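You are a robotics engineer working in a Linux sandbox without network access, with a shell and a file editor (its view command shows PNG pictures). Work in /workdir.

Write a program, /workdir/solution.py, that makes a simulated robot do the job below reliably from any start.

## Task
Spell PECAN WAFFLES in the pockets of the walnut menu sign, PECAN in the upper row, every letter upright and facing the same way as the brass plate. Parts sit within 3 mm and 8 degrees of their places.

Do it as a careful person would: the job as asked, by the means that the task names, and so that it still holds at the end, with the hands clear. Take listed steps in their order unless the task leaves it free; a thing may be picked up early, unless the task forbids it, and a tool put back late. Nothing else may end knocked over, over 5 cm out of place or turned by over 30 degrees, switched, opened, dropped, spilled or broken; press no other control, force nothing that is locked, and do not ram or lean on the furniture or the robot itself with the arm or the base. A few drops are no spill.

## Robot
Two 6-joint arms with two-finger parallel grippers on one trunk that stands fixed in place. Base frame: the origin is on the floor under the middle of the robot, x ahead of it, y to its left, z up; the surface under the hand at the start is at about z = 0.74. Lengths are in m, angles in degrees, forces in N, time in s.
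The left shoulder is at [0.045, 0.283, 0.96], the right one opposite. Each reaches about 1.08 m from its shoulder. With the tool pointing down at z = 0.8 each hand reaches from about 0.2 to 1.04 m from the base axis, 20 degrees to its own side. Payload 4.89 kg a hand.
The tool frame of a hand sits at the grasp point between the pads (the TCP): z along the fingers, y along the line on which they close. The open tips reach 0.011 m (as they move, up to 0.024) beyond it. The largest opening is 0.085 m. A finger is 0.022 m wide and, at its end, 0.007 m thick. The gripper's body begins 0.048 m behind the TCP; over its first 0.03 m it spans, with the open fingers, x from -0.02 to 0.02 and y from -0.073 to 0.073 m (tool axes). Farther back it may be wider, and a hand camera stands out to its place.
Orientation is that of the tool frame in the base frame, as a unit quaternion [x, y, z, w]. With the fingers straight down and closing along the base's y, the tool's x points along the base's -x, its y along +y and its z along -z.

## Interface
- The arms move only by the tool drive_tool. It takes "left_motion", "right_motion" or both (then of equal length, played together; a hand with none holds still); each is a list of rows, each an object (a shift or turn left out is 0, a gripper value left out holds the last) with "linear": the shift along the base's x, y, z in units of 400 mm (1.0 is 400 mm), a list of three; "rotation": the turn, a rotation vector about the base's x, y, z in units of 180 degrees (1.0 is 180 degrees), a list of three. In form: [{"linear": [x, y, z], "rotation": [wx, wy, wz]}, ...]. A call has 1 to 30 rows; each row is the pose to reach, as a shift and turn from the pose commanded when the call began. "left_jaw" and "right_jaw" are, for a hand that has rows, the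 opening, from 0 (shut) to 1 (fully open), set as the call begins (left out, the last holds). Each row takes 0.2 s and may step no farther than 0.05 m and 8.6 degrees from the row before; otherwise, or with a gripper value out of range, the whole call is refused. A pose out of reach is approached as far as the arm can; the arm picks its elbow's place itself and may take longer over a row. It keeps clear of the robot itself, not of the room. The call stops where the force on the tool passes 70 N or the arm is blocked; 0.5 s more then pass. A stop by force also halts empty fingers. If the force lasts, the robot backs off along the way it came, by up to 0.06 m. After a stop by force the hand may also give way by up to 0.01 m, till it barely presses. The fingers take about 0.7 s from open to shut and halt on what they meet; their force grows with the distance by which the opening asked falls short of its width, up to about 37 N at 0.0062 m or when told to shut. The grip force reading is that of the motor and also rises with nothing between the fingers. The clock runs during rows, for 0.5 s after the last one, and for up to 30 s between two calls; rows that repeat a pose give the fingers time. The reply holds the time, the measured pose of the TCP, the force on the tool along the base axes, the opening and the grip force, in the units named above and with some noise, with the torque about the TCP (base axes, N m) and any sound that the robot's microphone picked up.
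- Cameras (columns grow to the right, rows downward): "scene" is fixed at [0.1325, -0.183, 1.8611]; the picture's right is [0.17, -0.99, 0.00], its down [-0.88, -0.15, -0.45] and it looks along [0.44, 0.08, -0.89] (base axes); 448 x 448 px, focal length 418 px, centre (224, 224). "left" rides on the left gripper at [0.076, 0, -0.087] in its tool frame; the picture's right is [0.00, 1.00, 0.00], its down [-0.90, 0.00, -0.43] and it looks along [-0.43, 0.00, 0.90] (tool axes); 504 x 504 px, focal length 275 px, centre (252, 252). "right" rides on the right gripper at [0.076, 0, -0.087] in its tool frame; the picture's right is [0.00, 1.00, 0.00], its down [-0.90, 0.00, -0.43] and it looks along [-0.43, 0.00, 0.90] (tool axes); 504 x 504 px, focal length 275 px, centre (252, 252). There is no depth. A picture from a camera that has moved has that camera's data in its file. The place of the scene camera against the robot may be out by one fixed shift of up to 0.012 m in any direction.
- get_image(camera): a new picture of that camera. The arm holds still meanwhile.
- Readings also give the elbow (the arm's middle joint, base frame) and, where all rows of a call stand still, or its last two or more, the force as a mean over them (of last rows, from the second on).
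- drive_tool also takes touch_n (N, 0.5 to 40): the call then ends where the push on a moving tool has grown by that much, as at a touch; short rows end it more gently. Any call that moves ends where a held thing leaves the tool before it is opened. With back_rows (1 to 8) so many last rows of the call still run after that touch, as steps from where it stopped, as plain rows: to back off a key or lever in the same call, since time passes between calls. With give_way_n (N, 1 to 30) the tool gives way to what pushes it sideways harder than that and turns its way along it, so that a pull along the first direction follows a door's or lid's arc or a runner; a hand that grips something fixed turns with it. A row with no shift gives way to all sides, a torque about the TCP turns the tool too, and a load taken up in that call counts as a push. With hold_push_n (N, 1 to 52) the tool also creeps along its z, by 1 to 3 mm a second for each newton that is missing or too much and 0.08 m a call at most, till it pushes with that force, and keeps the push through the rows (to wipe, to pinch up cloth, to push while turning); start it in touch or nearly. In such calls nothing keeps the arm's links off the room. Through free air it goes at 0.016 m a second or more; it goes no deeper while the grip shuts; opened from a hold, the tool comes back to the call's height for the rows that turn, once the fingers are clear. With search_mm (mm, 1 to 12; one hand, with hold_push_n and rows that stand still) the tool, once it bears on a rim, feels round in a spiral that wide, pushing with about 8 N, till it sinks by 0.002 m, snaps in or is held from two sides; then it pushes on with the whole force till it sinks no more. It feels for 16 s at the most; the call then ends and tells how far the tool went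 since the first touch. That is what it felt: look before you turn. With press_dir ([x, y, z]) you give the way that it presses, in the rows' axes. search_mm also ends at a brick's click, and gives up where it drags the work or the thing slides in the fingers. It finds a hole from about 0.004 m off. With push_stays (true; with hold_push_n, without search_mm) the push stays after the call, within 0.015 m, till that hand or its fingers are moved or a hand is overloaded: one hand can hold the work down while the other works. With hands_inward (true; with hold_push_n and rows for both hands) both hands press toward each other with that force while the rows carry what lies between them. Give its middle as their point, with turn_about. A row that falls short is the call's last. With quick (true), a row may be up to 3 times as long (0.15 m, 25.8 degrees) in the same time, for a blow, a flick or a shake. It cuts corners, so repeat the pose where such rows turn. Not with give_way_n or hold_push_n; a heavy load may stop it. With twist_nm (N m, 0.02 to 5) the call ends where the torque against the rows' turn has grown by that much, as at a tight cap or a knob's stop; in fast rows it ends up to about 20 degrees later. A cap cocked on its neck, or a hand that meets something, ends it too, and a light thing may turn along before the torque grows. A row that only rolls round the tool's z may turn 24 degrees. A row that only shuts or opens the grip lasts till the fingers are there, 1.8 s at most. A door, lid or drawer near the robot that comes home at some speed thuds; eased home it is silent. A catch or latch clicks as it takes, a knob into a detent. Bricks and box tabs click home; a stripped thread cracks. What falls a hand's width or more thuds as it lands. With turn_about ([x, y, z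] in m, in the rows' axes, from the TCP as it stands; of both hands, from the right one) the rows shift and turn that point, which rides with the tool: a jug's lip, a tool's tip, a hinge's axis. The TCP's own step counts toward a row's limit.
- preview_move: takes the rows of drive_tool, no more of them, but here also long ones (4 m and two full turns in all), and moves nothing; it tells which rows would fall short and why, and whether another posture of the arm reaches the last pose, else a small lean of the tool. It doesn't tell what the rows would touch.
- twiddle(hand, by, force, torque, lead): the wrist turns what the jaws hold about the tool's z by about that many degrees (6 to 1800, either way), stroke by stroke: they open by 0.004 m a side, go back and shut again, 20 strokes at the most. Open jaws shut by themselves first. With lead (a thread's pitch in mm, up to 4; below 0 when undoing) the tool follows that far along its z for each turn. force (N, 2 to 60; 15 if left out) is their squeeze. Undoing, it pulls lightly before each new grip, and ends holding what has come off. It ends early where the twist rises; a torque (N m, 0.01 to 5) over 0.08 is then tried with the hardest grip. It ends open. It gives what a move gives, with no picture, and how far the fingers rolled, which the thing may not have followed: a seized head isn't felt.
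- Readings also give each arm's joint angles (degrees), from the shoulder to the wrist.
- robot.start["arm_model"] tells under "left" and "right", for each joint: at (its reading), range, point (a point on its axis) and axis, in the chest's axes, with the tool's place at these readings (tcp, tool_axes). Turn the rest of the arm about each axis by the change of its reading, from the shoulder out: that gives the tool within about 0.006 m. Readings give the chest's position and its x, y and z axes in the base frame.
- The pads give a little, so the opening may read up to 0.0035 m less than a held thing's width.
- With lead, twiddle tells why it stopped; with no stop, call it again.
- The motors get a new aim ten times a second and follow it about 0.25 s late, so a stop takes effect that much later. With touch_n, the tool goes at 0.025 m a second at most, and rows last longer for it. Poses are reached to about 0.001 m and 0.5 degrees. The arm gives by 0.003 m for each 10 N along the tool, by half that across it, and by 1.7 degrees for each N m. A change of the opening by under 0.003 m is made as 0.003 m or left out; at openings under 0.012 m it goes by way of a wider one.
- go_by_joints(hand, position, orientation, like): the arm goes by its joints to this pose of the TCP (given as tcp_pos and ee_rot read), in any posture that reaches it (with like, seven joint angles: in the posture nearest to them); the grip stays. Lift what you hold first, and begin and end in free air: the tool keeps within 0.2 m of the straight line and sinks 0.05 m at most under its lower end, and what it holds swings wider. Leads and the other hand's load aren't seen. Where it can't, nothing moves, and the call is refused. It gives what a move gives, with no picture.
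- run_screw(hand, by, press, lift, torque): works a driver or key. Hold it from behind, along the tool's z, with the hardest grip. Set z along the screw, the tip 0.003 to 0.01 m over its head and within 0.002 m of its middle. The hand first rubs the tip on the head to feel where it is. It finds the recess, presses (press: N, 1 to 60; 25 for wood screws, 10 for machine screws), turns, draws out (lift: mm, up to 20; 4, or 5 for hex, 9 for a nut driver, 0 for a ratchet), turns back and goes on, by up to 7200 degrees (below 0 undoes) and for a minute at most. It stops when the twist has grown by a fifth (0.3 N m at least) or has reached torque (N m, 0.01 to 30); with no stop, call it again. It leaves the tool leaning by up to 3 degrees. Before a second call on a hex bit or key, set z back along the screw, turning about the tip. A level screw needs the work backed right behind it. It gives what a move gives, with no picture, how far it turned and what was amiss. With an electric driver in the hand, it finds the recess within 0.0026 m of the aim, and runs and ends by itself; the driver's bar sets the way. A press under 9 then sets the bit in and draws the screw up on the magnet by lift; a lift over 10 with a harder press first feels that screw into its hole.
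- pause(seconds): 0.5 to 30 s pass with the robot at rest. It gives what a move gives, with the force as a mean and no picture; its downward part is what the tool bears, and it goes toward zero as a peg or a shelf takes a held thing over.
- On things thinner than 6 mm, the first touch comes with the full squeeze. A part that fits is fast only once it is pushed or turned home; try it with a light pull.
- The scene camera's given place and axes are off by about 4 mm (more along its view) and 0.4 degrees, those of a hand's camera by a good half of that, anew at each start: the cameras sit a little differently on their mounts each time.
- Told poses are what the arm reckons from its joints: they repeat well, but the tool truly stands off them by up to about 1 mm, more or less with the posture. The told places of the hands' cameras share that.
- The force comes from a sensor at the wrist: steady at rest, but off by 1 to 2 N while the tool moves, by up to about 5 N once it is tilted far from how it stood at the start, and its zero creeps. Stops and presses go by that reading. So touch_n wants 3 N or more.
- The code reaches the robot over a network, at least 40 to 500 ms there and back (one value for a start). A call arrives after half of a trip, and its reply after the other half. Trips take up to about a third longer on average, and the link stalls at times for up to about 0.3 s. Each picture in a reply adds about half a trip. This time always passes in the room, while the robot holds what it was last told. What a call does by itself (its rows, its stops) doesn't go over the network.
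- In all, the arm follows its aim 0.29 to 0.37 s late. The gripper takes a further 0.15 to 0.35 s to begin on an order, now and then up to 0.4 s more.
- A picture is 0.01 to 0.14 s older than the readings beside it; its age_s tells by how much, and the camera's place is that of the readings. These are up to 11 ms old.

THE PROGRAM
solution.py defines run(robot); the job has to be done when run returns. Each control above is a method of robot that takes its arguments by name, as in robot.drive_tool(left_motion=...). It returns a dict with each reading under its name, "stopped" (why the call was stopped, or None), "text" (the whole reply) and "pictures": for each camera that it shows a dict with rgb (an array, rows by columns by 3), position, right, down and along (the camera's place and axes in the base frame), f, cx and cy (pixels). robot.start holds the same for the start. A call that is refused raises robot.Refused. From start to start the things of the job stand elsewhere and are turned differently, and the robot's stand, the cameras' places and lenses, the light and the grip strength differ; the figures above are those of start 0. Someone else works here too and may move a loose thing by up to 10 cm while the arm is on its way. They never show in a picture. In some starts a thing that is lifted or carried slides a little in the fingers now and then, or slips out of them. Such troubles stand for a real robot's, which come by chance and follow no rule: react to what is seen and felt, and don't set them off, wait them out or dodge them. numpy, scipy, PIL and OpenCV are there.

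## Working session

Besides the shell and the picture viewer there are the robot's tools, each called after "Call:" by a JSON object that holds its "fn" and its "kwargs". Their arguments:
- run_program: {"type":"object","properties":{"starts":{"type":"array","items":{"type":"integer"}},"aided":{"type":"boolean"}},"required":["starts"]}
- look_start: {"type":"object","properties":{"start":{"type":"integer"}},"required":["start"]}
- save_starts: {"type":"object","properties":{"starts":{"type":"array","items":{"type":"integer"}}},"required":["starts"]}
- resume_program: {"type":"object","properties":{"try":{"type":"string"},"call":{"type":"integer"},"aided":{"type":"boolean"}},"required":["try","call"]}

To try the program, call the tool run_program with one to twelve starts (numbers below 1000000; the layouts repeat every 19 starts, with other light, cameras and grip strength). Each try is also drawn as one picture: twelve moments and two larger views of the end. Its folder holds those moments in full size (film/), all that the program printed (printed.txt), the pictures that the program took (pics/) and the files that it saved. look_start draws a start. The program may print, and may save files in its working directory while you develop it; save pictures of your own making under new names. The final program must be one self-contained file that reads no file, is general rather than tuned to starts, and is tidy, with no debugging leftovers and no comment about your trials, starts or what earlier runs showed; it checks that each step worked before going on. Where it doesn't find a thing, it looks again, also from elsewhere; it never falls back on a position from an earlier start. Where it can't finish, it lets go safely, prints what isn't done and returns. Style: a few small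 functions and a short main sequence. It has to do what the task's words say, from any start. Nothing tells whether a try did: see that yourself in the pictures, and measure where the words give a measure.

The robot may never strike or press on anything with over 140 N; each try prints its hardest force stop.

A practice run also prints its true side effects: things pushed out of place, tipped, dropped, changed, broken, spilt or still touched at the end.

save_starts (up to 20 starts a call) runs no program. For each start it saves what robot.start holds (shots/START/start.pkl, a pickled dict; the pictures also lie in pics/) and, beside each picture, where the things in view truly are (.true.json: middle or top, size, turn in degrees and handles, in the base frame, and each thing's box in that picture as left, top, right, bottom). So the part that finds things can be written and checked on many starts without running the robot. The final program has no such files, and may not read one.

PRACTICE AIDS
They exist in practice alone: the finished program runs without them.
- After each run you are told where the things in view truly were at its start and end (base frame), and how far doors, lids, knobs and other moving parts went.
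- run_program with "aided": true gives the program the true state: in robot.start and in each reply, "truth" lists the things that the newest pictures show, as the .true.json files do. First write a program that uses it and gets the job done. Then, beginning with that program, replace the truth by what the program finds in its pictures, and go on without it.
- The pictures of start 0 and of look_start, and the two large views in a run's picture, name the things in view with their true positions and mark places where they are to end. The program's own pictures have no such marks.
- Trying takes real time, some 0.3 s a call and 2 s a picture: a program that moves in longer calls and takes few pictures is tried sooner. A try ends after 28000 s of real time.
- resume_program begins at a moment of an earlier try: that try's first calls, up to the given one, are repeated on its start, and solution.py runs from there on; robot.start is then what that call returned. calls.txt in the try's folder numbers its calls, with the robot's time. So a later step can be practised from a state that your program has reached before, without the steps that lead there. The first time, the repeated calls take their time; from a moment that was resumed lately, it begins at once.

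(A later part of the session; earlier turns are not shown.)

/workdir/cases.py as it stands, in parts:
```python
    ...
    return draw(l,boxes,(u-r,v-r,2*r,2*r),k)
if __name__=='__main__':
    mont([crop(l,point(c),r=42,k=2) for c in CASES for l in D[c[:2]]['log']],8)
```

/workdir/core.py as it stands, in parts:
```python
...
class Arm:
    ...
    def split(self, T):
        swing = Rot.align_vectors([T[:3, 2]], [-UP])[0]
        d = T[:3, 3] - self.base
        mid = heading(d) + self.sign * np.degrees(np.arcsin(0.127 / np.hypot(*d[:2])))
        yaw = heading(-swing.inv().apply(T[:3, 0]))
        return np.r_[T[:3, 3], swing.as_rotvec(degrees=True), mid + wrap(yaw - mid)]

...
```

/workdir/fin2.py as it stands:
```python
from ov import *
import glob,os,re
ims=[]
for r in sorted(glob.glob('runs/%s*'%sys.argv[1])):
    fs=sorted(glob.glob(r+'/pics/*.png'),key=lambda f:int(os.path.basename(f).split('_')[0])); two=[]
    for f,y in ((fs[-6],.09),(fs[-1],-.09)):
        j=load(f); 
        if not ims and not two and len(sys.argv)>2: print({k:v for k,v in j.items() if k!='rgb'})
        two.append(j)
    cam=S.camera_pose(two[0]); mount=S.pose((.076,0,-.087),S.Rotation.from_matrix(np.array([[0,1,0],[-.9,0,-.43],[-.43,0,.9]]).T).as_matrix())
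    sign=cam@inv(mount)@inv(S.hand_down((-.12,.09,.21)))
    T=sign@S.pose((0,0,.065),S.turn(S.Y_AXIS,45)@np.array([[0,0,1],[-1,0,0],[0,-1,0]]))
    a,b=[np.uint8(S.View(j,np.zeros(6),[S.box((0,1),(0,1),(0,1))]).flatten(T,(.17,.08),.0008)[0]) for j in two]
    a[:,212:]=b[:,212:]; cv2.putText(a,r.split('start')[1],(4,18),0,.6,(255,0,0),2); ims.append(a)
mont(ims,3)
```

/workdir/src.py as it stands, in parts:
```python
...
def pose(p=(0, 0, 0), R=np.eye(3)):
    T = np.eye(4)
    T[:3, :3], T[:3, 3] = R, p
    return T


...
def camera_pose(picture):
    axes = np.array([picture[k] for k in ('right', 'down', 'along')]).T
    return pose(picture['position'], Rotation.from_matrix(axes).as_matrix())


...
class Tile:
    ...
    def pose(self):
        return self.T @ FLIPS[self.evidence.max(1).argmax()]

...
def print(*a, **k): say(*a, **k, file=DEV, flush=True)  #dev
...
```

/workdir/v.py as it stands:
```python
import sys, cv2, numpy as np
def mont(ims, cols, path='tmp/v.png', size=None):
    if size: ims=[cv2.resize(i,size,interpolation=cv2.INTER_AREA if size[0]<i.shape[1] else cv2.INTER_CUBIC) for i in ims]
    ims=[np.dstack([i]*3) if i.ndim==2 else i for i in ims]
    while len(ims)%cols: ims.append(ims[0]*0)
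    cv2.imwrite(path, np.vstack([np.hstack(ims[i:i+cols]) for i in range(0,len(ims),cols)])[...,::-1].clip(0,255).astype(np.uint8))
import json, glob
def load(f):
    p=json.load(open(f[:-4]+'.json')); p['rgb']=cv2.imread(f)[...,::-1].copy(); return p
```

Call:
{"fn": "run_program", "kwargs": {"starts": [60,61,62,63,64,65,66,67,68,69,70,71]}}

```text
start 60: the program ran to its end; ended at 901 s after 387 calls; force stops 0; side effects: none; picture: runs/021_start60/film.png
truly, at the start (base frame, m): letter a tile middle [0.54, 0.227, 0.775], turned 165.0 degrees; letter a tile middle [0.572, 0.464, 0.747], turned -177.0 degrees; letter c tile middle [0.515, 0.385, 0.775], turned -27.0 degrees; letter e tile middle [0.632, 0.376, 0.809], turned -82.0 degrees; letter e tile middle [0.64, 0.321, 0.809], turned -82.0 degrees; letter f tile middle [0.647, 0.265, 0.809], turned -82.0 degrees; letter f tile middle [0.654, 0.21, 0.809], turned -82.0 degrees; letter l tile middle [0.641, -0.238, 0.781], turned -82.0 degrees; letter n tile middle [0.601, -0.47, 0.767], turned -159.0 degrees; letter p tile middle [0.619, -0.361, 0.775], turned -169.0 degrees; letter s tile middle [0.72, -0.284, 0.809], turned -82.0 degrees; letter w tile middle [0.735, -0.395, 0.809], turned -82.0 degrees; letter r tile middle [0.713, -0.228, 0.809], turned -82.0 degrees; letter t tile middle [0.727, -0.339, 0.809], turned -82.0 degrees; letter o tile middle [0.656, -0.349, 0.781], turned -82.0 degrees; right letter holder middle [0.689, -0.316, 0.77], turned -82.0 degrees
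truly, at the end (base frame, m): letter a tile middle [0.587, 0.061, 0.787], turned -82.0 degrees; letter a tile middle [0.658, -0.054, 0.821], turned -82.0 degrees; letter c tile middle [0.653, -0.013, 0.821], turned -82.0 degrees; letter e tile middle [0.647, 0.027, 0.821], turned -82.0 degrees; letter e tile middle [0.608, -0.101, 0.787], turned -82.0 degrees; letter f tile middle [0.597, -0.02, 0.787], turned -82.0 degrees; letter f tile middle [0.592, 0.02, 0.787], turned -82.0 degrees; letter l tile middle [0.603, -0.062, 0.787], turned -83.0 degrees; letter n tile middle [0.664, -0.095, 0.821], turned -83.0 degrees; letter p tile middle [0.642, 0.068, 0.821], turned -82.0 degrees; letter s tile middle [0.613, -0.143, 0.787], turned -83.0 degrees; letter w tile middle [0.582, 0.101, 0.787], turned -82.0 degrees
The sign reads PECAN WAFFLES.

start 61: the program ran to its end; ended at 903 s after 372 calls; force stops 0; side effects: none; picture: runs/021_start61/film.png
truly, at the start (base frame, m): letter a tile middle [0.506, 0.513, 0.767], turned -153.0 degrees; letter a tile middle [0.58, 0.397, 0.781], turned -87.0 degrees; letter c tile middle [0.627, 0.551, 0.747], turned -179.0 degrees; letter e tile middle [0.649, 0.457, 0.809], turned -87.0 degrees; letter e tile middle [0.652, 0.401, 0.809], turned -87.0 degrees; letter f tile middle [0.655, 0.345, 0.809], turned -87.0 degrees; letter f tile middle [0.658, 0.289, 0.809], turned -87.0 degrees; letter l tile middle [0.562, -0.142, 0.775], turned 176.0 degrees; letter n tile middle [0.546, -0.412, 0.747], turned -176.0 degrees; letter p tile middle [0.541, -0.189, 0.775], turned 147.0 degrees; letter s tile middle [0.685, -0.208, 0.809], turned -87.0 degrees; letter w tile middle [0.691, -0.32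, 0.809], turned -87.0 degrees; letter b tile middle [0.583, 0.341, 0.781], turned -87.0 degrees; walnut menu sign middle [0.611, 0.065, 0.778], turned -87.0 degrees; left letter holder middle [0.618, 0.371, 0.77], turned -87.0 degrees; letter r tile middle [0.682, -0.152, 0.809], turned -87.0 degrees
truly, at the end (base frame, m): letter a tile middle [0.641, 0.025, 0.821], turned -86.0 degrees; letter a tile middle [0.579, 0.146, 0.787], turned -86.0 degrees; letter c tile middle [0.639, 0.067, 0.821], turned -86.0 degrees; letter e tile middle [0.637, 0.108, 0.821], turned -87.0 degrees; letter e tile middle [0.588, -0.017, 0.787], turned -87.0 degrees; letter f tile middle [0.583, 0.065, 0.787], turned -87.0 degrees; letter f tile middle [0.581, 0.105, 0.787], turned -87.0 degrees; letter l tile middle [0.585, 0.023, 0.787], turned -87.0 degrees; letter n tile middle [0.644, -0.014, 0.821], turned -87.0 degrees; letter p tile middle [0.635, 0.149, 0.821], turned -87.0 degrees; letter s tile middle [0.589, -0.06, 0.787], turned -87.0 degrees; letter w tile middle [0.577, 0.186, 0.787], turned -87.0 degrees
The sign reads PECAN WAFFLES.

start 62: the program ran to its end; ended at 870 s after 421 calls; force stops 0; side effects: none; picture: runs/021_start62/film.png
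truly, at the start (base frame, m): letter a tile middle [0.572, 0.507, 0.747], turned 169.0 degrees; letter a tile middle [0.626, 0.378, 0.781], turned -93.0 degrees; letter c tile middle [0.579, 0.241, 0.775], turned -47.0 degrees; letter e tile middle [0.7, 0.43, 0.809], turned -93.0 degrees; letter e tile middle [0.698, 0.374, 0.809], turned -93.0 degrees; letter f tile middle [0.695, 0.319, 0.809], turned -93.0 degrees; letter f tile middle [0.692, 0.263, 0.809], turned -93.0 degrees; letter l tile middle [0.486, -0.189, 0.747], turned 107.0 degrees; letter n tile middle [0.456, -0.356, 0.747], turned 81.0 degrees; letter p tile middle [0.543, -0.367, 0.775], turned -92.0 degrees; letter s tile middle [0.668, -0.235, 0.809], turned -93.0 degrees; letter w tile middle [0.662, -0.347, 0.809], turned -93.0 degrees; letter r tile middle [0.67, -0.179, 0.809], turned -93.0 degrees; letter b tile middle [0.623, 0.322, 0.781], turned -93.0 degrees; left letter holder middle [0.661, 0.348, 0.77], turned -93.0 degrees; letter t tile middle [0.665, -0.291, 0.809], turned -93.0 degrees
truly, at the end (base frame, m): letter a tile middle [0.649, 0.003, 0.821], turned -93.0 degrees; letter a tile middle [0.599, 0.128, 0.787], turned -93.0 degrees; letter c tile middle [0.651, 0.043, 0.821], turned -93.0 degrees; letter e tile middle [0.652, 0.084, 0.821], turned -93.0 degrees; letter e tile middle [0.591, -0.035, 0.787], turned -93.0 degrees; letter f tile middle [0.594, 0.047, 0.787], turned -93.0 degrees; letter f tile middle [0.597, 0.087, 0.787], turned -93.0 degrees; letter l tile middle [0.592, 0.005, 0.787], turned -93.0 degrees; letter n tile middle [0.647, -0.038, 0.821], turned -93.0 degrees; letter p tile middle [0.654, 0.125, 0.821], turned -93.0 degrees; letter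 s tile middle [0.588, -0.077, 0.787], turned -93.0 degrees; letter w tile middle [0.601, 0.168, 0.787], turned -93.0 degrees
The sign reads PECAN WAFFLES.

start 63: the program ran to its end; ended at 647 s after 325 calls; force stops 0; side effects: none; picture: runs/021_start63/film.png
truly, at the start (base frame, m): letter a tile middle [0.631, 0.318, 0.775], turned 21.0 degrees; letter a tile middle [0.623, 0.436, 0.775], turned -46.0 degrees; letter c tile middle [0.622, 0.25, 0.775], turned 91.0 degrees; letter e tile middle [0.752, 0.382, 0.809], turned -97.0 degrees; letter e tile middle [0.745, 0.327, 0.809], turned -97.0 degrees; letter f tile middle [0.739, 0.271, 0.809], turned -97.0 degrees; letter f tile middle [0.732, 0.215, 0.809], turned -97.0 degrees; letter l tile middle [0.61, -0.216, 0.781], turned -97.0 degrees; letter n tile middle [0.5, -0.332, 0.767], turned 3.0 degrees; letter p tile middle [0.539, -0.282, 0.775], turned 114.0 degrees; letter s tile middle [0.675, -0.279, 0.809], turned -97.0 degrees; letter w tile middle [0.662, -0.391, 0.809], turned -97.0 degrees; walnut menu sign middle [0.649, 0.002, 0.778], turned -97.0 degrees; letter r tile middle [0.682, -0.224, 0.809], turned -97.0 degrees; sign board middle [0.691, -0.002, 0.744], turned -97.0 degrees; letter b tile middle [0.667, 0.279, 0.781], turned -97.0 degrees
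truly, at the end (base frame, m): letter a tile middle [0.63, 0.087, 0.787], turned -96.0 degrees; letter a tile middle [0.672, -0.041, 0.821], turned -97.0 degrees; letter c tile middle [0.676, 0.0, 0.821], turned -97.0 degrees; letter e tile middle [0.681, 0.04, 0.821], turned -97.0 degrees; letter e tile middle [0.611, -0.075, 0.787], turned -97.0 degrees; letter f tile middle [0.621, 0.006, 0.787], turned -97.0 degrees; letter f tile middle [0.625, 0.047, 0.787], turned -96.0 degrees; letter l tile middle [0.616, -0.036, 0.787], turned -96.0 degrees; letter n tile middle [0.667, -0.081, 0.821], turned -96.0 degrees; letter p tile middle [0.686, 0.081, 0.821], turned -96.0 degrees; letter s tile middle [0.606, -0.117, 0.787], turned -96.0 degrees; letter w tile middle [0.634, 0.127, 0.787], turned -96.0 degrees
The sign reads PECAN WAFFLES.

start 64: the program ran to its end; ended at 884 s after 411 calls; force stops 0; side effects: none; picture: runs/021_start64/film.png
truly, at the start (base frame, m): letter a tile middle [0.685, 0.463, 0.767], turned 160.0 degrees; letter a tile middle [0.61, 0.467, 0.747], turned 174.0 degrees; letter c tile middle [0.634, 0.212, 0.775], turned 138.0 degrees; letter e tile middle [0.74, 0.4, 0.809], turned -88.0 degrees; letter e tile middle [0.743, 0.344, 0.809], turned -88.0 degrees; letter f tile middle [0.745, 0.289, 0.809], turned -88.0 degrees; letter f tile middle [0.747, 0.233, 0.809], turned -88.0 degrees; letter l tile middle [0.603, -0.2, 0.767], turned 124.0 degrees; letter n tile middle [0.607, -0.414, 0.767], turned 60.0 degrees; letter p tile middle [0.642, -0.241, 0.775], turned 91.0 degrees; letter s tile middle [0.766, -0.265, 0.809], turned -88.0 degrees; letter w tile middle [0.771, -0.377, 0.809],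 turned -88.0 degrees; walnut menu sign middle [0.697, 0.009, 0.778], turned -88.0 degrees; letter r tile middle [0.764, -0.209, 0.809], turned -88.0 degrees; letter b tile middle [0.673, 0.286, 0.781], turned -88.0 degrees; left letter holder middle [0.708, 0.315, 0.77], turned -88.0 degrees
truly, at the end (base frame, m): letter a tile middle [0.666, 0.09, 0.787], turned -88.0 degrees; letter a tile middle [0.726, -0.031, 0.821], turned -87.0 degrees; letter c tile middle [0.724, 0.011, 0.821], turned -87.0 degrees; letter e tile middle [0.723, 0.052, 0.821], turned -88.0 degrees; letter e tile middle [0.672, -0.073, 0.787], turned -88.0 degrees; letter f tile middle [0.669, 0.009, 0.787], turned -88.0 degrees; letter f tile middle [0.667, 0.049, 0.787], turned -88.0 degrees; letter l tile middle [0.671, -0.032, 0.787], turned -88.0 degrees; letter n tile middle [0.728, -0.072, 0.821], turned -87.0 degrees; letter p tile middle [0.722, 0.092, 0.821], turned -88.0 degrees; letter s tile middle [0.673, -0.114, 0.787], turned -88.0 degrees; letter w tile middle [0.664, 0.131, 0.787], turned -88.0 degrees
The sign reads PECAN WAFFLES.

start 65: the program ran to its end; ended at 983 s after 405 calls; force stops 0; side effects: none; picture: runs/021_start65/film.png
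truly, at the start (base frame, m): letter a tile middle [0.712, 0.311, 0.775], turned 6.0 degrees; letter a tile middle [0.7, 0.247, 0.775], turned 34.0 degrees; letter c tile middle [0.819, 0.513, 0.757], turned 98.0 degrees; letter e tile middle [0.857, 0.418, 0.809], turned -104.0 degrees; letter e tile middle [0.843, 0.364, 0.809], turned -104.0 degrees; letter f tile middle [0.83, 0.31, 0.809], turned -104.0 degrees; letter f tile middle [0.816, 0.255, 0.809], turned -104.0 degrees; letter l tile middle [0.637, -0.155, 0.781], turned -104.0 degrees; letter n tile middle [0.484, -0.287, 0.747], turned 116.0 degrees; letter p tile middle [0.578, -0.355, 0.775], turned -7.0 degrees; letter s tile middle [0.693, -0.227, 0.809], turned -104.0 degrees; letter w tile middle [0.665, -0.336, 0.809], turned -104.0 degrees; letter r tile middle [0.707, -0.173, 0.809], turned -104.0 degrees; letter t tile middle [0.679, -0.282, 0.809], turned -104.0 degrees; letter o tile middle [0.61, -0.264, 0.781], turned -104.0 degrees; right letter holder middle [0.652, -0.246, 0.77], turned -104.0 degrees
truly, at the end (base frame, m): letter a tile middle [0.721, 0.01, 0.821], turned -104.0 degrees; letter a tile middle [0.698, 0.143, 0.787], turned -105.0 degrees; letter c tile middle [0.731, 0.049, 0.821], turned -104.0 degrees; letter e tile middle [0.742, 0.088, 0.821], turned -104.0 degrees; letter e tile middle [0.657, -0.017, 0.787], turned -104.0 degrees; letter f tile middle [0.677, 0.062, 0.787], turned -104.0 degrees; letter f tile middle [0.688, 0.103, 0.787], turned -104.0 degrees; letter l tile middle [0.667, 0.023, 0.787], turned -104.0 degrees; letter n tile middle [0.711, -0.031, 0.821], turned -105.0 degrees; letter p tile middle [0.752, 0.127, 0.821], turned -104.0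 degrees; letter s tile middle [0.647, -0.056, 0.787], turned -104.0 degrees; letter w tile middle [0.708, 0.182, 0.787], turned -104.0 degrees
The sign reads PECAN WAFFLES.

start 66: the program ran to its end; ended at 710 s after 362 calls; force stops 0; side effects: none; picture: runs/021_start66/film.png
truly, at the start (base frame, m): letter a tile middle [0.658, 0.414, 0.747], turned 9.0 degrees; letter a tile middle [0.69, 0.263, 0.781], turned -79.0 degrees; letter c tile middle [0.669, 0.167, 0.775], turned 106.0 degrees; letter e tile middle [0.749, 0.332, 0.809], turned -79.0 degrees; letter e tile middle [0.76, 0.277, 0.809], turned -79.0 degrees; letter f tile middle [0.771, 0.223, 0.809], turned -79.0 degrees; letter f tile middle [0.782, 0.168, 0.809], turned -79.0 degrees; letter l tile middle [0.799, -0.28, 0.781], turned -79.0 degrees; letter n tile middle [0.81, -0.335, 0.781], turned -79.0 degrees; letter p tile middle [0.774, -0.384, 0.775], turned -162.0 degrees; letter s tile middle [0.881, -0.321, 0.809], turned -79.0 degrees; letter w tile middle [0.903, -0.43, 0.809], turned -79.0 degrees; letter b tile middle [0.701, 0.208, 0.781], turned -79.0 degrees; letter r tile middle [0.87, -0.266, 0.809], turned -79.0 degrees; left letter holder middle [0.731, 0.243, 0.77], turned -79.0 degrees; walnut menu sign middle [0.769, -0.061, 0.778], turned -79.0 degrees
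truly, at the end (base frame, m): letter a tile middle [0.804, -0.096, 0.821], turned -79.0 degrees; letter a tile middle [0.725, 0.015, 0.787], turned -79.0 degrees; letter c tile middle [0.796, -0.055, 0.821], turned -79.0 degrees; letter e tile middle [0.788, -0.015, 0.821], turned -79.0 degrees; letter e tile middle [0.758, -0.146, 0.787], turned -79.0 degrees; letter f tile middle [0.741, -0.066, 0.787], turned -79.0 degrees; letter f tile middle [0.733, -0.025, 0.787], turned -79.0 degrees; letter l tile middle [0.749, -0.107, 0.787], turned -79.0 degrees; letter n tile middle [0.812, -0.135, 0.821], turned -78.0 degrees; letter p tile middle [0.78, 0.025, 0.821], turned -78.0 degrees; letter s tile middle [0.765, -0.187, 0.787], turned -78.0 degrees; letter w tile middle [0.717, 0.055, 0.787], turned -79.0 degrees
The sign reads PECAN WAFFLES.

start 67: the program ran to its end; ended at 731 s after 364 calls; force stops 0; side effects: none; picture: runs/021_start67/film.png
truly, at the start (base frame, m): letter a tile middle [0.657, 0.474, 0.747], turned 173.0 degrees; letter a tile middle [0.611, 0.227, 0.775], turned -99.0 degrees; letter c tile middle [0.66, 0.232, 0.781], turned -90.0 degrees; letter e tile middle [0.733, 0.4, 0.809], turned -90.0 degrees; letter e tile middle [0.733, 0.344, 0.809], turned -90.0 degrees; letter f tile middle [0.733, 0.288, 0.809], turned -90.0 degrees; letter f tile middle [0.732, 0.232, 0.809], turned -90.0 degrees; letter l tile middle [0.66, -0.21, 0.781], turned -90.0 degrees; letter n tile middle [0.601, -0.229, 0.775], turned -105.0 degrees; letter p tile middle [0.57, -0.34, 0.767], turned -104.0 degrees; letter s tile middle [0.732, -0.266, 0.809], turned -90.0 degrees; letter w tile middle [0.732, -0.378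, 0.809], turned -90.0 degrees; letter r tile middle [0.732, -0.21, 0.809], turned -90.0 degrees; walnut menu sign middle [0.674, 0.011, 0.778], turned -90.0 degrees; letter b tile middle [0.661, 0.288, 0.781], turned -90.0 degrees; letter o tile middle [0.66, -0.322, 0.781], turned -90.0 degrees
truly, at the end (base frame, m): letter a tile middle [0.701, -0.029, 0.821], turned -90.0 degrees; letter a tile middle [0.645, 0.093, 0.787], turned -90.0 degrees; letter c tile middle [0.702, 0.011, 0.821], turned -90.0 degrees; letter e tile middle [0.701, 0.052, 0.821], turned -90.0 degrees; letter e tile middle [0.645, -0.07, 0.787], turned -90.0 degrees; letter f tile middle [0.645, 0.012, 0.787], turned -90.0 degrees; letter f tile middle [0.645, 0.053, 0.787], turned -90.0 degrees; letter l tile middle [0.646, -0.03, 0.787], turned -90.0 degrees; letter n tile middle [0.701, -0.071, 0.821], turned -90.0 degrees; letter p tile middle [0.701, 0.093, 0.821], turned -90.0 degrees; letter s tile middle [0.645, -0.112, 0.787], turned -90.0 degrees; letter w tile middle [0.645, 0.134, 0.787], turned -89.0 degrees
The sign reads PECAN WAFFLES.

start 68: the program ran to its end; ended at 906 s after 393 calls; force stops 0; side effects: none; picture: runs/021_start68/film.png
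truly, at the start (base frame, m): letter a tile middle [0.646, 0.2, 0.775], turned -47.0 degrees; letter a tile middle [0.665, 0.317, 0.747], turned -20.0 degrees; letter c tile middle [0.579, -0.013, 0.767], turned 87.0 degrees; letter e tile middle [0.764, 0.229, 0.809], turned -96.0 degrees; letter e tile middle [0.758, 0.173, 0.809], turned -96.0 degrees; letter f tile middle [0.752, 0.118, 0.809], turned -96.0 degrees; letter f tile middle [0.746, 0.062, 0.809], turned -96.0 degrees; letter l tile middle [0.581, -0.353, 0.775], turned -76.0 degrees; letter n tile middle [0.544, -0.459, 0.775], turned 106.0 degrees; letter p tile middle [0.511, -0.395, 0.757], turned -165.0 degrees; letter s tile middle [0.692, -0.433, 0.809], turned -96.0 degrees; letter w tile middle [0.68, -0.544, 0.809], turned -96.0 degrees; letter b tile middle [0.68, 0.126, 0.781], turned -96.0 degrees; left letter holder middle [0.72, 0.149, 0.77], turned -96.0 degrees; letter r tile middle [0.698, -0.377, 0.809], turned -96.0 degrees; letter o tile middle [0.615, -0.481, 0.781], turned -96.0 degrees
truly, at the end (base frame, m): letter a tile middle [0.645, -0.067, 0.787], turned -96.0 degrees; letter a tile middle [0.687, -0.195, 0.821], turned -96.0 degrees; letter c tile middle [0.692, -0.154, 0.821], turned -96.0 degrees; letter e tile middle [0.696, -0.113, 0.821], turned -97.0 degrees; letter e tile middle [0.627, -0.229, 0.787], turned -97.0 degrees; letter f tile middle [0.636, -0.149, 0.787], turned -96.0 degrees; letter f tile middle [0.641, -0.108, 0.787], turned -96.0 degrees; letter l tile middle [0.631, -0.188, 0.787], turned -96.0 degrees; letter n tile middle [0.683, -0.237, 0.821], turned -97.0 degrees; letter p tile middle [0.701, -0.073, 0.821], turned -96.0 degrees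; letter s tile middle [0.622, -0.271, 0.787], turned -96.0 degrees; letter w tile middle [0.649, -0.027, 0.787], turned -96.0 degrees; letter o tile middle [0.615, -0.481, 0.781], turned -96.0 degrees
The sign reads PECAN WAFFLES.

start 69: the program ran to its end; ended at 915 s after 411 calls; force stops 0; side effects: none; picture: runs/021_start69/film.png
truly, at the start (base frame, m): letter a tile middle [0.69, 0.186, 0.775], turned -102.0 degrees; letter a tile middle [0.659, 0.07, 0.775], turned -79.0 degrees; letter c tile middle [0.69, 0.016, 0.781], turned -101.0 degrees; letter e tile middle [0.793, 0.166, 0.809], turned -101.0 degrees; letter e tile middle [0.782, 0.111, 0.809], turned -101.0 degrees; letter f tile middle [0.771, 0.057, 0.809], turned -101.0 degrees; letter f tile middle [0.76, 0.002, 0.809], turned -101.0 degrees; letter l tile middle [0.602, -0.418, 0.781], turned -101.0 degrees; letter n tile middle [0.469, -0.54, 0.747], turned -68.0 degrees; letter p tile middle [0.476, -0.611, 0.767], turned 61.0 degrees; letter s tile middle [0.662, -0.487, 0.809], turned -101.0 degrees; letter w tile middle [0.64, -0.596, 0.809], turned -101.0 degrees; letter b tile middle [0.701, 0.071, 0.781], turned -101.0 degrees; walnut menu sign middle [0.659, -0.204, 0.778], turned -101.0 degrees; letter r tile middle [0.673, -0.432, 0.809], turned -101.0 degrees; left letter holder middle [0.742, 0.091, 0.77], turned -101.0 degrees
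truly, at the end (base frame, m): letter a tile middle [0.678, -0.25, 0.821], turned -101.0 degrees; letter a tile middle [0.648, -0.117, 0.787], turned -102.0 degrees; letter c tile middle [0.687, -0.209, 0.821], turned -101.0 degrees; letter e tile middle [0.695, -0.169, 0.821], turned -102.0 degrees; letter e tile middle [0.616, -0.278, 0.787], turned -101.0 degrees; letter f tile middle [0.631, -0.198, 0.787], turned -102.0 degrees; letter f tile middle [0.639, -0.158, 0.787], turned -101.0 degrees; letter l tile middle [0.624, -0.238, 0.787], turned -102.0 degrees; letter n tile middle [0.67, -0.289, 0.821], turned -102.0 degrees; letter p tile middle [0.702, -0.128, 0.821], turned -101.0 degrees; letter s tile middle [0.608, -0.318, 0.787], turned -101.0 degrees; letter w tile middle [0.655, -0.077, 0.787], turned -101.0 degrees; letter o tile middle [0.58, -0.527, 0.781], turned -101.0 degrees; letter t tile middle [0.651, -0.542, 0.809], turned -101.0 degrees; right letter holder middle [0.622, -0.507, 0.77], turned -101.0 degrees
The sign reads PECAN WAFFLES.

start 70: the program ran to its end; ended at 858 s after 413 calls; force stops 0; side effects: none; picture: runs/021_start70/film.png
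truly, at the start (base frame, m): letter a tile middle [0.6, 0.167, 0.747], turned -81.0 degrees; letter a tile middle [0.788, 0.522, 0.767], turned 131.0 degrees; letter c tile middle [0.666, 0.547, 0.757], turned 121.0 degrees; letter e tile middle [0.782, 0.463, 0.809], turned -90.0 degrees; letter e tile middle [0.781, 0.407, 0.809], turned -90.0 degrees; letter f tile middle [0.781, 0.351, 0.809], turned -90.0 degrees; letter f tile middle [0.781, 0.295, 0.809], turned -90.0 degrees; letter l tile middle [0.738, -0.374, 0.767], turned -15.0 degrees; letter n tile middle [0.619, -0.151, 0.767], turned -78.0 degrees; letter p tile middle [0.649, -0.301, 0.775], turned -107.0 degrees; letter s tile middle [0.778, -0.203, 0.809], turned -90.0 degrees; letter w tile middle [0.777, -0.315, 0.809], turned -90.0 degrees; letter b tile middle [0.709, 0.352, 0.781], turned -90.0 degrees; letter o tile middle [0.705, -0.258, 0.781], turned -90.0 degrees; letter r tile middle [0.778, -0.147, 0.809], turned -90.0 degrees; letter t tile middle [0.777, -0.259, 0.809], turned -90.0 degrees
truly, at the end (base frame, m): letter a tile middle [0.748, 0.034, 0.821], turned -90.0 degrees; letter a tile middle [0.692, 0.156, 0.787], turned -90.0 degrees; letter c tile middle [0.749, 0.074, 0.821], turned -90.0 degrees; letter e tile middle [0.749, 0.115, 0.821], turned -90.0 degrees; letter e tile middle [0.693, -0.007, 0.787], turned -90.0 degrees; letter f tile middle [0.693, 0.075, 0.787], turned -90.0 degrees; letter f tile middle [0.693, 0.116, 0.787], turned -90.0 degrees; letter l tile middle [0.692, 0.034, 0.787], turned -91.0 degrees; letter n tile middle [0.748, -0.008, 0.821], turned -91.0 degrees; letter p tile middle [0.748, 0.156, 0.821], turned -91.0 degrees; letter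 s tile middle [0.692, -0.049, 0.787], turned -90.0 degrees; letter w tile middle [0.693, 0.197, 0.787], turned -90.0 degrees
The sign reads PECAN WAFFLES.

start 71: the program ran to its end; ended at 809 s after 368 calls; force stops 0; side effects: none; picture: runs/021_start71/film.png
truly, at the start (base frame, m): letter a tile middle [0.681, 0.423, 0.747], turned -124.0 degrees; letter a tile middle [0.645, 0.296, 0.775], turned -163.0 degrees; letter c tile middle [0.66, 0.181, 0.775], turned 101.0 degrees; letter e tile middle [0.744, 0.354, 0.809], turned -77.0 degrees; letter e tile middle [0.757, 0.299, 0.809], turned -77.0 degrees; letter f tile middle [0.77, 0.245, 0.809], turned -77.0 degrees; letter f tile middle [0.783, 0.19, 0.809], turned -77.0 degrees; letter l tile middle [0.743, -0.264, 0.775], turned 158.0 degrees; letter n tile middle [0.785, -0.361, 0.775], turned -52.0 degrees; letter p tile middle [0.804, -0.453, 0.775], turned -159.0 degrees; letter s tile middle [0.898, -0.294, 0.809], turned -77.0 degrees; letter w tile middle [0.924, -0.403, 0.809], turned -77.0 degrees; letter b tile middle [0.7, 0.228, 0.781], turned -77.0 degrees; walnut menu sign middle [0.777, -0.038, 0.778], turned -77.0 degrees; left letter holder middle [0.729, 0.264, 0.77], turned -77.0 degrees; sign board middle [0.819, -0.028, 0.744], turned -77.0 degrees
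truly, at the end (base frame, m): letter a tile middle [0.813, -0.071, 0.821], turned -77.0 degrees; letter a tile middle [0.731, 0.035, 0.787], turned -77.0 degrees; letter c tile middle [0.804, -0.031, 0.821], turned -77.0 degrees; letter e tile middle [0.795, 0.008, 0.821], turned -76.0 degrees; letter e tile middle [0.768, -0.125, 0.787], turned -77.0 degrees; letter f tile middle [0.75, -0.045, 0.787], turned -77.0 degrees; letter f tile middle [0.74, -0.005, 0.787], turned -77.0 degrees; letter l tile middle [0.758, -0.085, 0.787], turned -77.0 degrees; letter n tile middle [0.823, -0.112, 0.821], turned -77.0 degrees; letter p tile middle [0.785, 0.049, 0.821], turned -77.0 degrees; letter s tile middle [0.778, -0.164, 0.787], turned -76.0 degrees; letter w tile middle [0.721, 0.075, 0.787], turned -77.0 degrees
The sign reads PECAN WAFFLES.
```

```bash
cd /workdir; python3 fin2.py 021; for r in runs/021*; do echo -n "${r##*start}: "; cut -d' ' -f4- $r/calls.txt | sed -E 's/[0-9.]+//g' | cut -c1-80 | sort | uniq -c | grep -vE ' (drive_tool|get_image)$' | tr -s ' ' | tr '\n' ';'; echo; done | cut -c1-400
```

```text
60: 
61: 
62: 
63: 
64: 
65: 
66: 
67: 
68: 
69: 
70: 
71: 
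```

View /workdir/tmp/v.png

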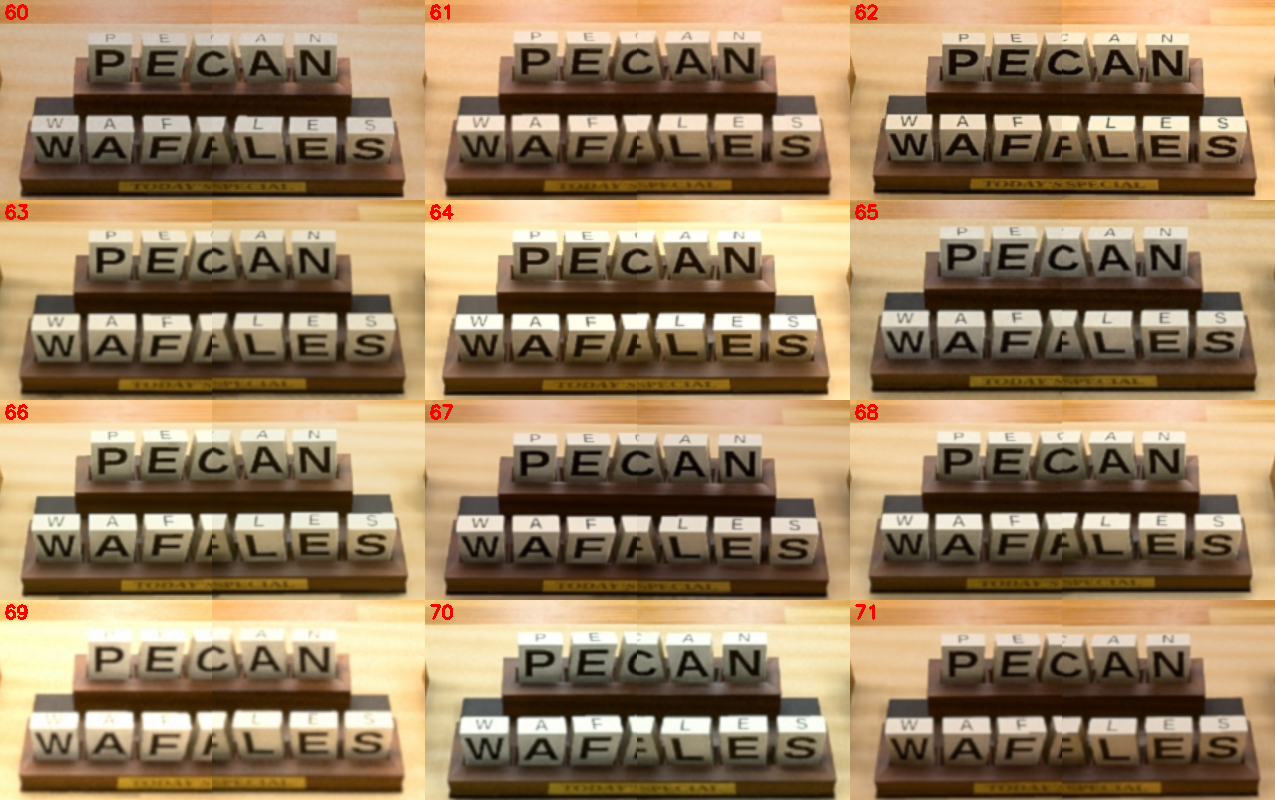

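Call:
{"fn": "run_program", "kwargs": {"starts": [72,73,74,75,76,77,78]}}

```text
start 72: the program ran to its end; ended at 813 s after 375 calls; force stops 0; side effects: none; picture: runs/022_start72/film.png
truly, at the start (base frame, m): letter a tile middle [0.661, 0.387, 0.775], turned 159.0 degrees; letter a tile middle [0.723, 0.304, 0.781], turned -79.0 degrees; letter c tile middle [0.679, 0.3, 0.775], turned 124.0 degrees; letter e tile middle [0.784, 0.372, 0.809], turned -79.0 degrees; letter e tile middle [0.794, 0.317, 0.809], turned -79.0 degrees; letter f tile middle [0.804, 0.262, 0.809], turned -79.0 degrees; letter f tile middle [0.815, 0.207, 0.809], turned -79.0 degrees; letter l tile middle [0.825, -0.241, 0.781], turned -79.0 degrees; letter n tile middle [0.766, -0.321, 0.775], turned 2.0 degrees; letter p tile middle [0.848, -0.485, 0.767], turned -138.0 degrees; letter s tile middle [0.906, -0.282, 0.809], turned -79.0 degrees; letter w tile middle [0.927, -0.392, 0.809], turned -79.0 degrees; letter b tile middle [0.734, 0.249, 0.781], turned -79.0 degrees; left letter holder middle [0.764, 0.283, 0.77], turned -79.0 degrees
truly, at the end (base frame, m): letter a tile middle [0.832, -0.056, 0.821], turned -80.0 degrees; letter a tile middle [0.755, 0.055, 0.787], turned -80.0 degrees; letter c tile middle [0.824, -0.016, 0.821], turned -80.0 degrees; letter e tile middle [0.817, 0.024, 0.821], turned -79.0 degrees; letter e tile middle [0.785, -0.107, 0.787], turned -79.0 degrees; letter f tile middle [0.769, -0.025, 0.787], turned -80.0 degrees; letter f tile middle [0.762, 0.014, 0.787], turned -80.0 degrees; letter l tile middle [0.778, -0.067, 0.787], turned -80.0 degrees; letter n tile middle [0.84, -0.096, 0.821],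 turned -79.0 degrees; letter p tile middle [0.81, 0.065, 0.821], turned -79.0 degrees; letter s tile middle [0.792, -0.147, 0.787], turned -79.0 degrees; letter w tile middle [0.747, 0.094, 0.787], turned -79.0 degrees
The sign reads PECAN WAFFLES.

start 73: the program ran to its end; ended at 768 s after 371 calls; force stops 0; side effects: none; picture: runs/022_start73/film.png
truly, at the start (base frame, m): letter a tile middle [0.783, 0.415, 0.781], turned -97.0 degrees; letter a tile middle [0.712, 0.474, 0.767], turned -134.0 degrees; letter c tile middle [0.729, 0.349, 0.775], turned -114.0 degrees; letter e tile middle [0.855, 0.407, 0.809], turned -97.0 degrees; letter e tile middle [0.848, 0.351, 0.809], turned -97.0 degrees; letter f tile middle [0.842, 0.296, 0.809], turned -97.0 degrees; letter f tile middle [0.835, 0.24, 0.809], turned -97.0 degrees; letter l tile middle [0.713, -0.191, 0.781], turned -97.0 degrees; letter n tile middle [0.654, -0.249, 0.775], turned 19.0 degrees; letter p tile middle [0.625, -0.39, 0.775], turned 98.0 degrees; letter s tile middle [0.778, -0.254, 0.809], turned -97.0 degrees; letter w tile middle [0.765, -0.366, 0.809], turned -97.0 degrees; letter r tile middle [0.784, -0.199, 0.809], turned -97.0 degrees; letter o tile middle [0.7, -0.302, 0.781], turned -97.0 degrees; letter t tile middle [0.771, -0.31, 0.809], turned -97.0 degrees; right letter holder middle [0.739, -0.278, 0.77], turned -97.0 degrees
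truly, at the end (base frame, m): letter a tile middle [0.732, 0.112, 0.787], turned -96.0 degrees; letter a tile middle [0.774, -0.016, 0.821], turned -96.0 degrees; letter c tile middle [0.779, 0.024, 0.821], turned -96.0 degrees; letter e tile middle [0.783, 0.064, 0.821], turned -96.0 degrees; letter e tile middle [0.714, -0.051, 0.787], turned -96.0 degrees; letter f tile middle [0.724, 0.03, 0.787], turned -96.0 degrees; letter f tile middle [0.729, 0.072, 0.787], turned -97.0 degrees; letter l tile middle [0.719, -0.011, 0.787], turned -97.0 degrees; letter n tile middle [0.77, -0.058, 0.821], turned -97.0 degrees; letter p tile middle [0.789, 0.105, 0.821], turned -96.0 degrees; letter s tile middle [0.71, -0.092, 0.787], turned -97.0 degrees; letter w tile middle [0.738, 0.152, 0.787], turned -97.0 degrees
The sign reads PECAN WAFFLES.

start 74: the program ran to its end; ended at 764 s after 351 calls; force stops 0; side effects: none; picture: runs/022_start74/film.png
truly, at the start (base frame, m): letter a tile middle [0.73, 0.348, 0.767], turned -19.0 degrees; letter a tile middle [0.616, 0.361, 0.747], turned -99.0 degrees; letter c tile middle [0.649, 0.123, 0.775], turned 81.0 degrees; letter e tile middle [0.802, 0.285, 0.809], turned -99.0 degrees; letter e tile middle [0.794, 0.229, 0.809], turned -99.0 degrees; letter f tile middle [0.785, 0.174, 0.809], turned -99.0 degrees; letter f tile middle [0.777, 0.119, 0.809], turned -99.0 degrees; letter l tile middle [0.607, -0.302, 0.775], turned -82.0 degrees; letter n tile middle [0.555, -0.489, 0.775], turned 159.0 degrees; letter p tile middle [0.557, -0.535, 0.767], turned -62.0 degrees; letter s tile middle [0.702, -0.374, 0.809], turned -99.0 degrees; letter w tile middle [0.685, -0.485,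 0.809], turned -99.0 degrees; letter r tile middle [0.71, -0.318, 0.809], turned -99.0 degrees; letter t tile middle [0.694, -0.429, 0.809], turned -99.0 degrees; letter b tile middle [0.714, 0.185, 0.781], turned -99.0 degrees; letter o tile middle [0.622, -0.418, 0.781], turned -99.0 degrees
truly, at the end (base frame, m): letter a tile middle [0.671, -0.006, 0.787], turned -98.0 degrees; letter a tile middle [0.707, -0.136, 0.821], turned -99.0 degrees; letter c tile middle [0.714, -0.095, 0.821], turned -98.0 degrees; letter e tile middle [0.72, -0.055, 0.821], turned -98.0 degrees; letter e tile middle [0.645, -0.167, 0.787], turned -98.0 degrees; letter f tile middle [0.658, -0.086, 0.787], turned -99.0 degrees; letter f tile middle [0.664, -0.046, 0.787], turned -98.0 degrees; letter l tile middle [0.652, -0.128, 0.787], turned -99.0 degrees; letter n tile middle [0.701, -0.177, 0.821], turned -99.0 degrees; letter p tile middle [0.725, -0.014, 0.821], turned -99.0 degrees; letter s tile middle [0.64, -0.209, 0.787], turned -98.0 degrees; letter w tile middle [0.676, 0.034, 0.787], turned -99.0 degrees
The sign reads PECAN WAFFLES.

start 75: the program ran to its end; ended at 943 s after 384 calls; force stops 0; side effects: none; picture: runs/022_start75/film.png
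truly, at the start (base frame, m): letter a tile middle [0.641, 0.111, 0.775], turned 26.0 degrees; letter a tile middle [0.64, 0.049, 0.775], turned -107.0 degrees; letter c tile middle [0.668, 0.037, 0.781], turned -102.0 degrees; letter e tile middle [0.773, 0.186, 0.809], turned -102.0 degrees; letter e tile middle [0.762, 0.131, 0.809], turned -102.0 degrees; letter f tile middle [0.75, 0.077, 0.809], turned -102.0 degrees; letter f tile middle [0.738, 0.022, 0.809], turned -102.0 degrees; letter l tile middle [0.574, -0.395, 0.781], turned -102.0 degrees; letter n tile middle [0.501, -0.458, 0.775], turned -125.0 degrees; letter p tile middle [0.456, -0.394, 0.757], turned -43.0 degrees; letter s tile middle [0.633, -0.465, 0.809], turned -102.0 degrees; letter w tile middle [0.609, -0.574, 0.809], turned -102.0 degrees; letter r tile middle [0.644, -0.41, 0.809], turned -102.0 degrees; walnut menu sign middle [0.634, -0.182, 0.778], turned -102.0 degrees; letter b tile middle [0.679, 0.092, 0.781], turned -102.0 degrees; sign board middle [0.676, -0.191, 0.744], turned -102.0 degrees
truly, at the end (base frame, m): letter a tile middle [0.649, -0.226, 0.821], turned -103.0 degrees; letter a tile middle [0.622, -0.094, 0.787], turned -103.0 degrees; letter c tile middle [0.658, -0.188, 0.821], turned -103.0 degrees; letter e tile middle [0.668, -0.148, 0.821], turned -103.0 degrees; letter e tile middle [0.587, -0.254, 0.787], turned -103.0 degrees; letter f tile middle [0.604, -0.175, 0.787], turned -103.0 degrees; letter f tile middle [0.613, -0.135, 0.787], turned -103.0 degrees; letter l tile middle [0.595, -0.216, 0.787], turned -103.0 degrees; letter n tile middle [0.641, -0.268, 0.821], turned -103.0 degrees; letter p tile middle [0.677, -0.107, 0.821],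 turned -102.0 degrees; letter s tile middle [0.578, -0.294, 0.787], turned -103.0 degrees; letter w tile middle [0.631, -0.055, 0.787], turned -103.0 degrees; letter o tile middle [0.55, -0.504, 0.781], turned -102.0 degrees; letter t tile middle [0.621, -0.52, 0.809], turned -102.0 degrees; right letter holder middle [0.592, -0.485, 0.77], turned -102.0 degrees
The sign reads PECAN WAFFLES.

start 76: the program ran to its end; ended at 1138 s after 536 calls; force stops 0; side effects: none; picture: runs/022_start76/film.png
truly, at the start (base frame, m): letter a tile middle [0.702, 0.313, 0.747], turned -146.0 degrees; letter a tile middle [0.635, 0.192, 0.775], turned -166.0 degrees; letter c tile middle [0.584, 0.324, 0.747], turned -164.0 degrees; letter e tile middle [0.753, 0.222, 0.809], turned -97.0 degrees; letter e tile middle [0.746, 0.166, 0.809], turned -97.0 degrees; letter f tile middle [0.739, 0.111, 0.809], turned -97.0 degrees; letter f tile middle [0.731, 0.055, 0.809], turned -97.0 degrees; letter l tile middle [0.545, -0.351, 0.775], turned -117.0 degrees; letter n tile middle [0.479, -0.617, 0.747], turned -28.0 degrees; letter p tile middle [0.465, -0.419, 0.747], turned 76.0 degrees; letter s tile middle [0.668, -0.439, 0.809], turned -97.0 degrees; letter w tile middle [0.654, -0.55, 0.809], turned -97.0 degrees; letter b tile middle [0.667, 0.12, 0.781], turned -97.0 degrees; left letter holder middle [0.707, 0.143, 0.77], turned -97.0 degrees; letter r tile middle [0.675, -0.383, 0.809], turned -97.0 degrees; walnut menu sign middle [0.645, -0.157, 0.778], turned -97.0 degrees
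truly, at the end (base frame, m): letter a tile middle [0.668, -0.2, 0.821], turned -98.0 degrees; letter a tile middle [0.628, -0.073, 0.787], turned -97.0 degrees; letter c tile middle [0.673, -0.161, 0.821], turned -97.0 degrees; letter e tile middle [0.678, -0.119, 0.821], turned -97.0 degrees; letter e tile middle [0.607, -0.234, 0.787], turned -98.0 degrees; letter f tile middle [0.618, -0.153, 0.787], turned -98.0 degrees; letter f tile middle [0.622, -0.112, 0.787], turned -98.0 degrees; letter l tile middle [0.612, -0.193, 0.787], turned -98.0 degrees; letter n tile middle [0.662, -0.242, 0.821], turned -98.0 degrees; letter p tile middle [0.683, -0.08, 0.821], turned -97.0 degrees; letter s tile middle [0.602, -0.275, 0.787], turned -98.0 degrees; letter w tile middle [0.633, -0.032, 0.787], turned -97.0 degrees; letter o tile middle [0.59, -0.485, 0.781], turned -97.0 degrees; letter t tile middle [0.661, -0.494, 0.809], turned -97.0 degrees
The sign reads PECAN WAFFLES.

start 77: the program ran to its end; ended at 945 s after 417 calls; force stops 0; side effects: none; picture: runs/022_start77/film.png
truly, at the start (base frame, m): letter a tile middle [0.701, 0.445, 0.747], turned 165.0 degrees; letter a tile middle [0.767, 0.407, 0.767], turned -4.0 degrees; letter c tile middle [0.657, 0.301, 0.775], turned 94.0 degrees; letter e tile middle [0.758, 0.353, 0.809], turned -89.0 degrees; letter e tile middle [0.759, 0.297, 0.809], turned -89.0 degrees; letter f tile middle [0.76, 0.241, 0.809], turned -89.0 degrees; letter f tile middle [0.761, 0.185, 0.809], turned -89.0 degrees; letter l tile middle [0.697, -0.258, 0.781], turned -89.0 degrees; letter n tile middle [0.63, -0.292, 0.775], turned 110.0 degrees; letter p tile middle [0.59, -0.39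, 0.757], turned -27.0 degrees; letter s tile middle [0.77, -0.313, 0.809], turned -89.0 degrees; letter w tile middle [0.772, -0.425, 0.809], turned -89.0 degrees; walnut menu sign middle [0.706, -0.037, 0.778], turned -89.0 degrees; letter r tile middle [0.769, -0.257, 0.809], turned -89.0 degrees; sign board middle [0.749, -0.036, 0.744], turned -89.0 degrees; letter b tile middle [0.688, 0.24, 0.781], turned -89.0 degrees
truly, at the end (base frame, m): letter a tile middle [0.735, -0.077, 0.821], turned -89.0 degrees; letter a tile middle [0.677, 0.045, 0.787], turned -89.0 degrees; letter c tile middle [0.734, -0.036, 0.821], turned -89.0 degrees; letter e tile middle [0.733, 0.005, 0.821], turned -89.0 degrees; letter e tile middle [0.679, -0.118, 0.787], turned -89.0 degrees; letter f tile middle [0.678, -0.038, 0.787], turned -89.0 degrees; letter f tile middle [0.677, 0.005, 0.787], turned -89.0 degrees; letter l tile middle [0.679, -0.077, 0.787], turned -89.0 degrees; letter n tile middle [0.735, -0.117, 0.821], turned -89.0 degrees; letter p tile middle [0.733, 0.046, 0.821], turned -89.0 degrees; letter s tile middle [0.681, -0.159, 0.787], turned -89.0 degrees; letter w tile middle [0.676, 0.087, 0.787], turned -89.0 degrees
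The sign reads PECAN WAFFLES.

start 78: the program ran to its end; ended at 706 s after 349 calls; force stops 0; side effects: none; picture: runs/022_start78/film.png
truly, at the start (base frame, m): letter a tile middle [0.558, 0.244, 0.775], turned 71.0 degrees; letter a tile middle [0.561, 0.316, 0.775], turned -64.0 degrees; letter c tile middle [0.665, 0.454, 0.747], turned -149.0 degrees; letter e tile middle [0.679, 0.379, 0.809], turned -95.0 degrees; letter e tile middle [0.675, 0.324, 0.809], turned -95.0 degrees; letter f tile middle [0.67, 0.268, 0.809], turned -95.0 degrees; letter f tile middle [0.666, 0.212, 0.809], turned -95.0 degrees; letter l tile middle [0.559, -0.223, 0.781], turned -95.0 degrees; letter n tile middle [0.465, -0.235, 0.767], turned -17.0 degrees; letter p tile middle [0.541, -0.467, 0.767], turned 70.0 degrees; letter s tile middle [0.626, -0.284, 0.809], turned -95.0 degrees; letter w tile middle [0.617, -0.396, 0.809], turned -95.0 degrees; letter r tile middle [0.631, -0.229, 0.809], turned -95.0 degrees; letter t tile middle [0.622, -0.34, 0.809], turned -95.0 degrees; letter o tile middle [0.55, -0.335, 0.781], turned -95.0 degrees; right letter holder middle [0.589, -0.31, 0.77], turned -95.0 degrees
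truly, at the end (base frame, m): letter a tile middle [0.568, 0.081, 0.787], turned -95.0 degrees; letter a tile middle [0.615, -0.046, 0.821], turned -95.0 degrees; letter c tile middle [0.617, -0.005, 0.821], turned -95.0 degrees; letter e tile middle [0.621, 0.036, 0.821], turned -95.0 degrees; letter e tile middle [0.555, -0.083, 0.787], turned -95.0 degrees; letter f tile middle [0.562, -0.001, 0.787], turned -94.0 degrees; letter f tile middle [0.565, 0.04, 0.787], turned -95.0 degrees; letter l tile middle [0.558, -0.042, 0.787], turned -95.0 degrees; letter n tile middle [0.611, -0.087, 0.821], turned -95.0 degrees; letter p tile middle [0.624, 0.077, 0.821], turned -95.0 degrees; letter s tile middle [0.552, -0.124, 0.787], turned -95.0 degrees; letter w tile middle [0.571, 0.121, 0.787], turned -95.0 degrees
The sign reads PECAN WAFFLES.
```

```bash
cd /workdir; python3 fin2.py 022; cat > seq.py <<'E'
from ov import *
import glob,os,re
mount=S.pose((.076,0,-.087),S.Rotation.from_matrix(np.array([[0,1,0],[-.9,0,-.43],[-.43,0,.9]]).T).as_matrix())
def seq(r):
    fs=sorted(glob.glob(r+'/pics/*.png'),key=lambda f:int(os.path.basename(f).split('_')[0]))[3:]
    Ts=[S.camera_pose(json.load(open(f[:-4]+'.json')))@inv(mount) for f in fs]
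    k=lambda z:'S' if abs(z-.21)<.002 else 'h' if abs(z-.17)<.002 else 'I' if abs(z-.185)<.002 else 'F' if z>.3 else '.'
    return fs,Ts,''.join(k(T[2,3]-.74) for T in Ts)
if __name__=='__main__':
    for r in sorted(glob.glob('runs/02[12]*')):
        fs,Ts,s=seq(r); print(r[-2:],s[25:].replace('h.Ih','P').replace('h.h','t').replace('SSSSSS','|').replace('SSSS','S'))
E
python3 seq.py
```

```text
60 PPPPPPPPPP.tPPPP|
61 PPPPPPPPP.tPPtP|
62 PPPPttPPPPPP.tPttP|
63 PPPPPPPPPPPP|
64 PPPPPPPPPP.h.S.ttP.P|
65 PPPPPPPPPttPPttP|
66 PPh.I.PPtPPPPPtPP|
67 PPPPPPPPPP.S.tPPSSS.SS
68 PPPPPPPttPP.PtPP|
69 PPPPPtPP.PPPP.S.hSttP|
70 PPPPPPPtPP.tP.tP.P|
71 PPPPPtPPPPP.tPP|
72 PPPPPtPPtPPPtPP|
73 tPPPPPPPtPPP.PP|
74 PPPPPPPPPP.tPP|
75 Ph.SPPPPPPh.StPPh.I.PP|
76 PPPPPPPPttPP..S...tPtPh.S..tStP|
77 PtPPPPPP.ttPPP.tPP|
78 PPPPPPPPP.tPPP|
```

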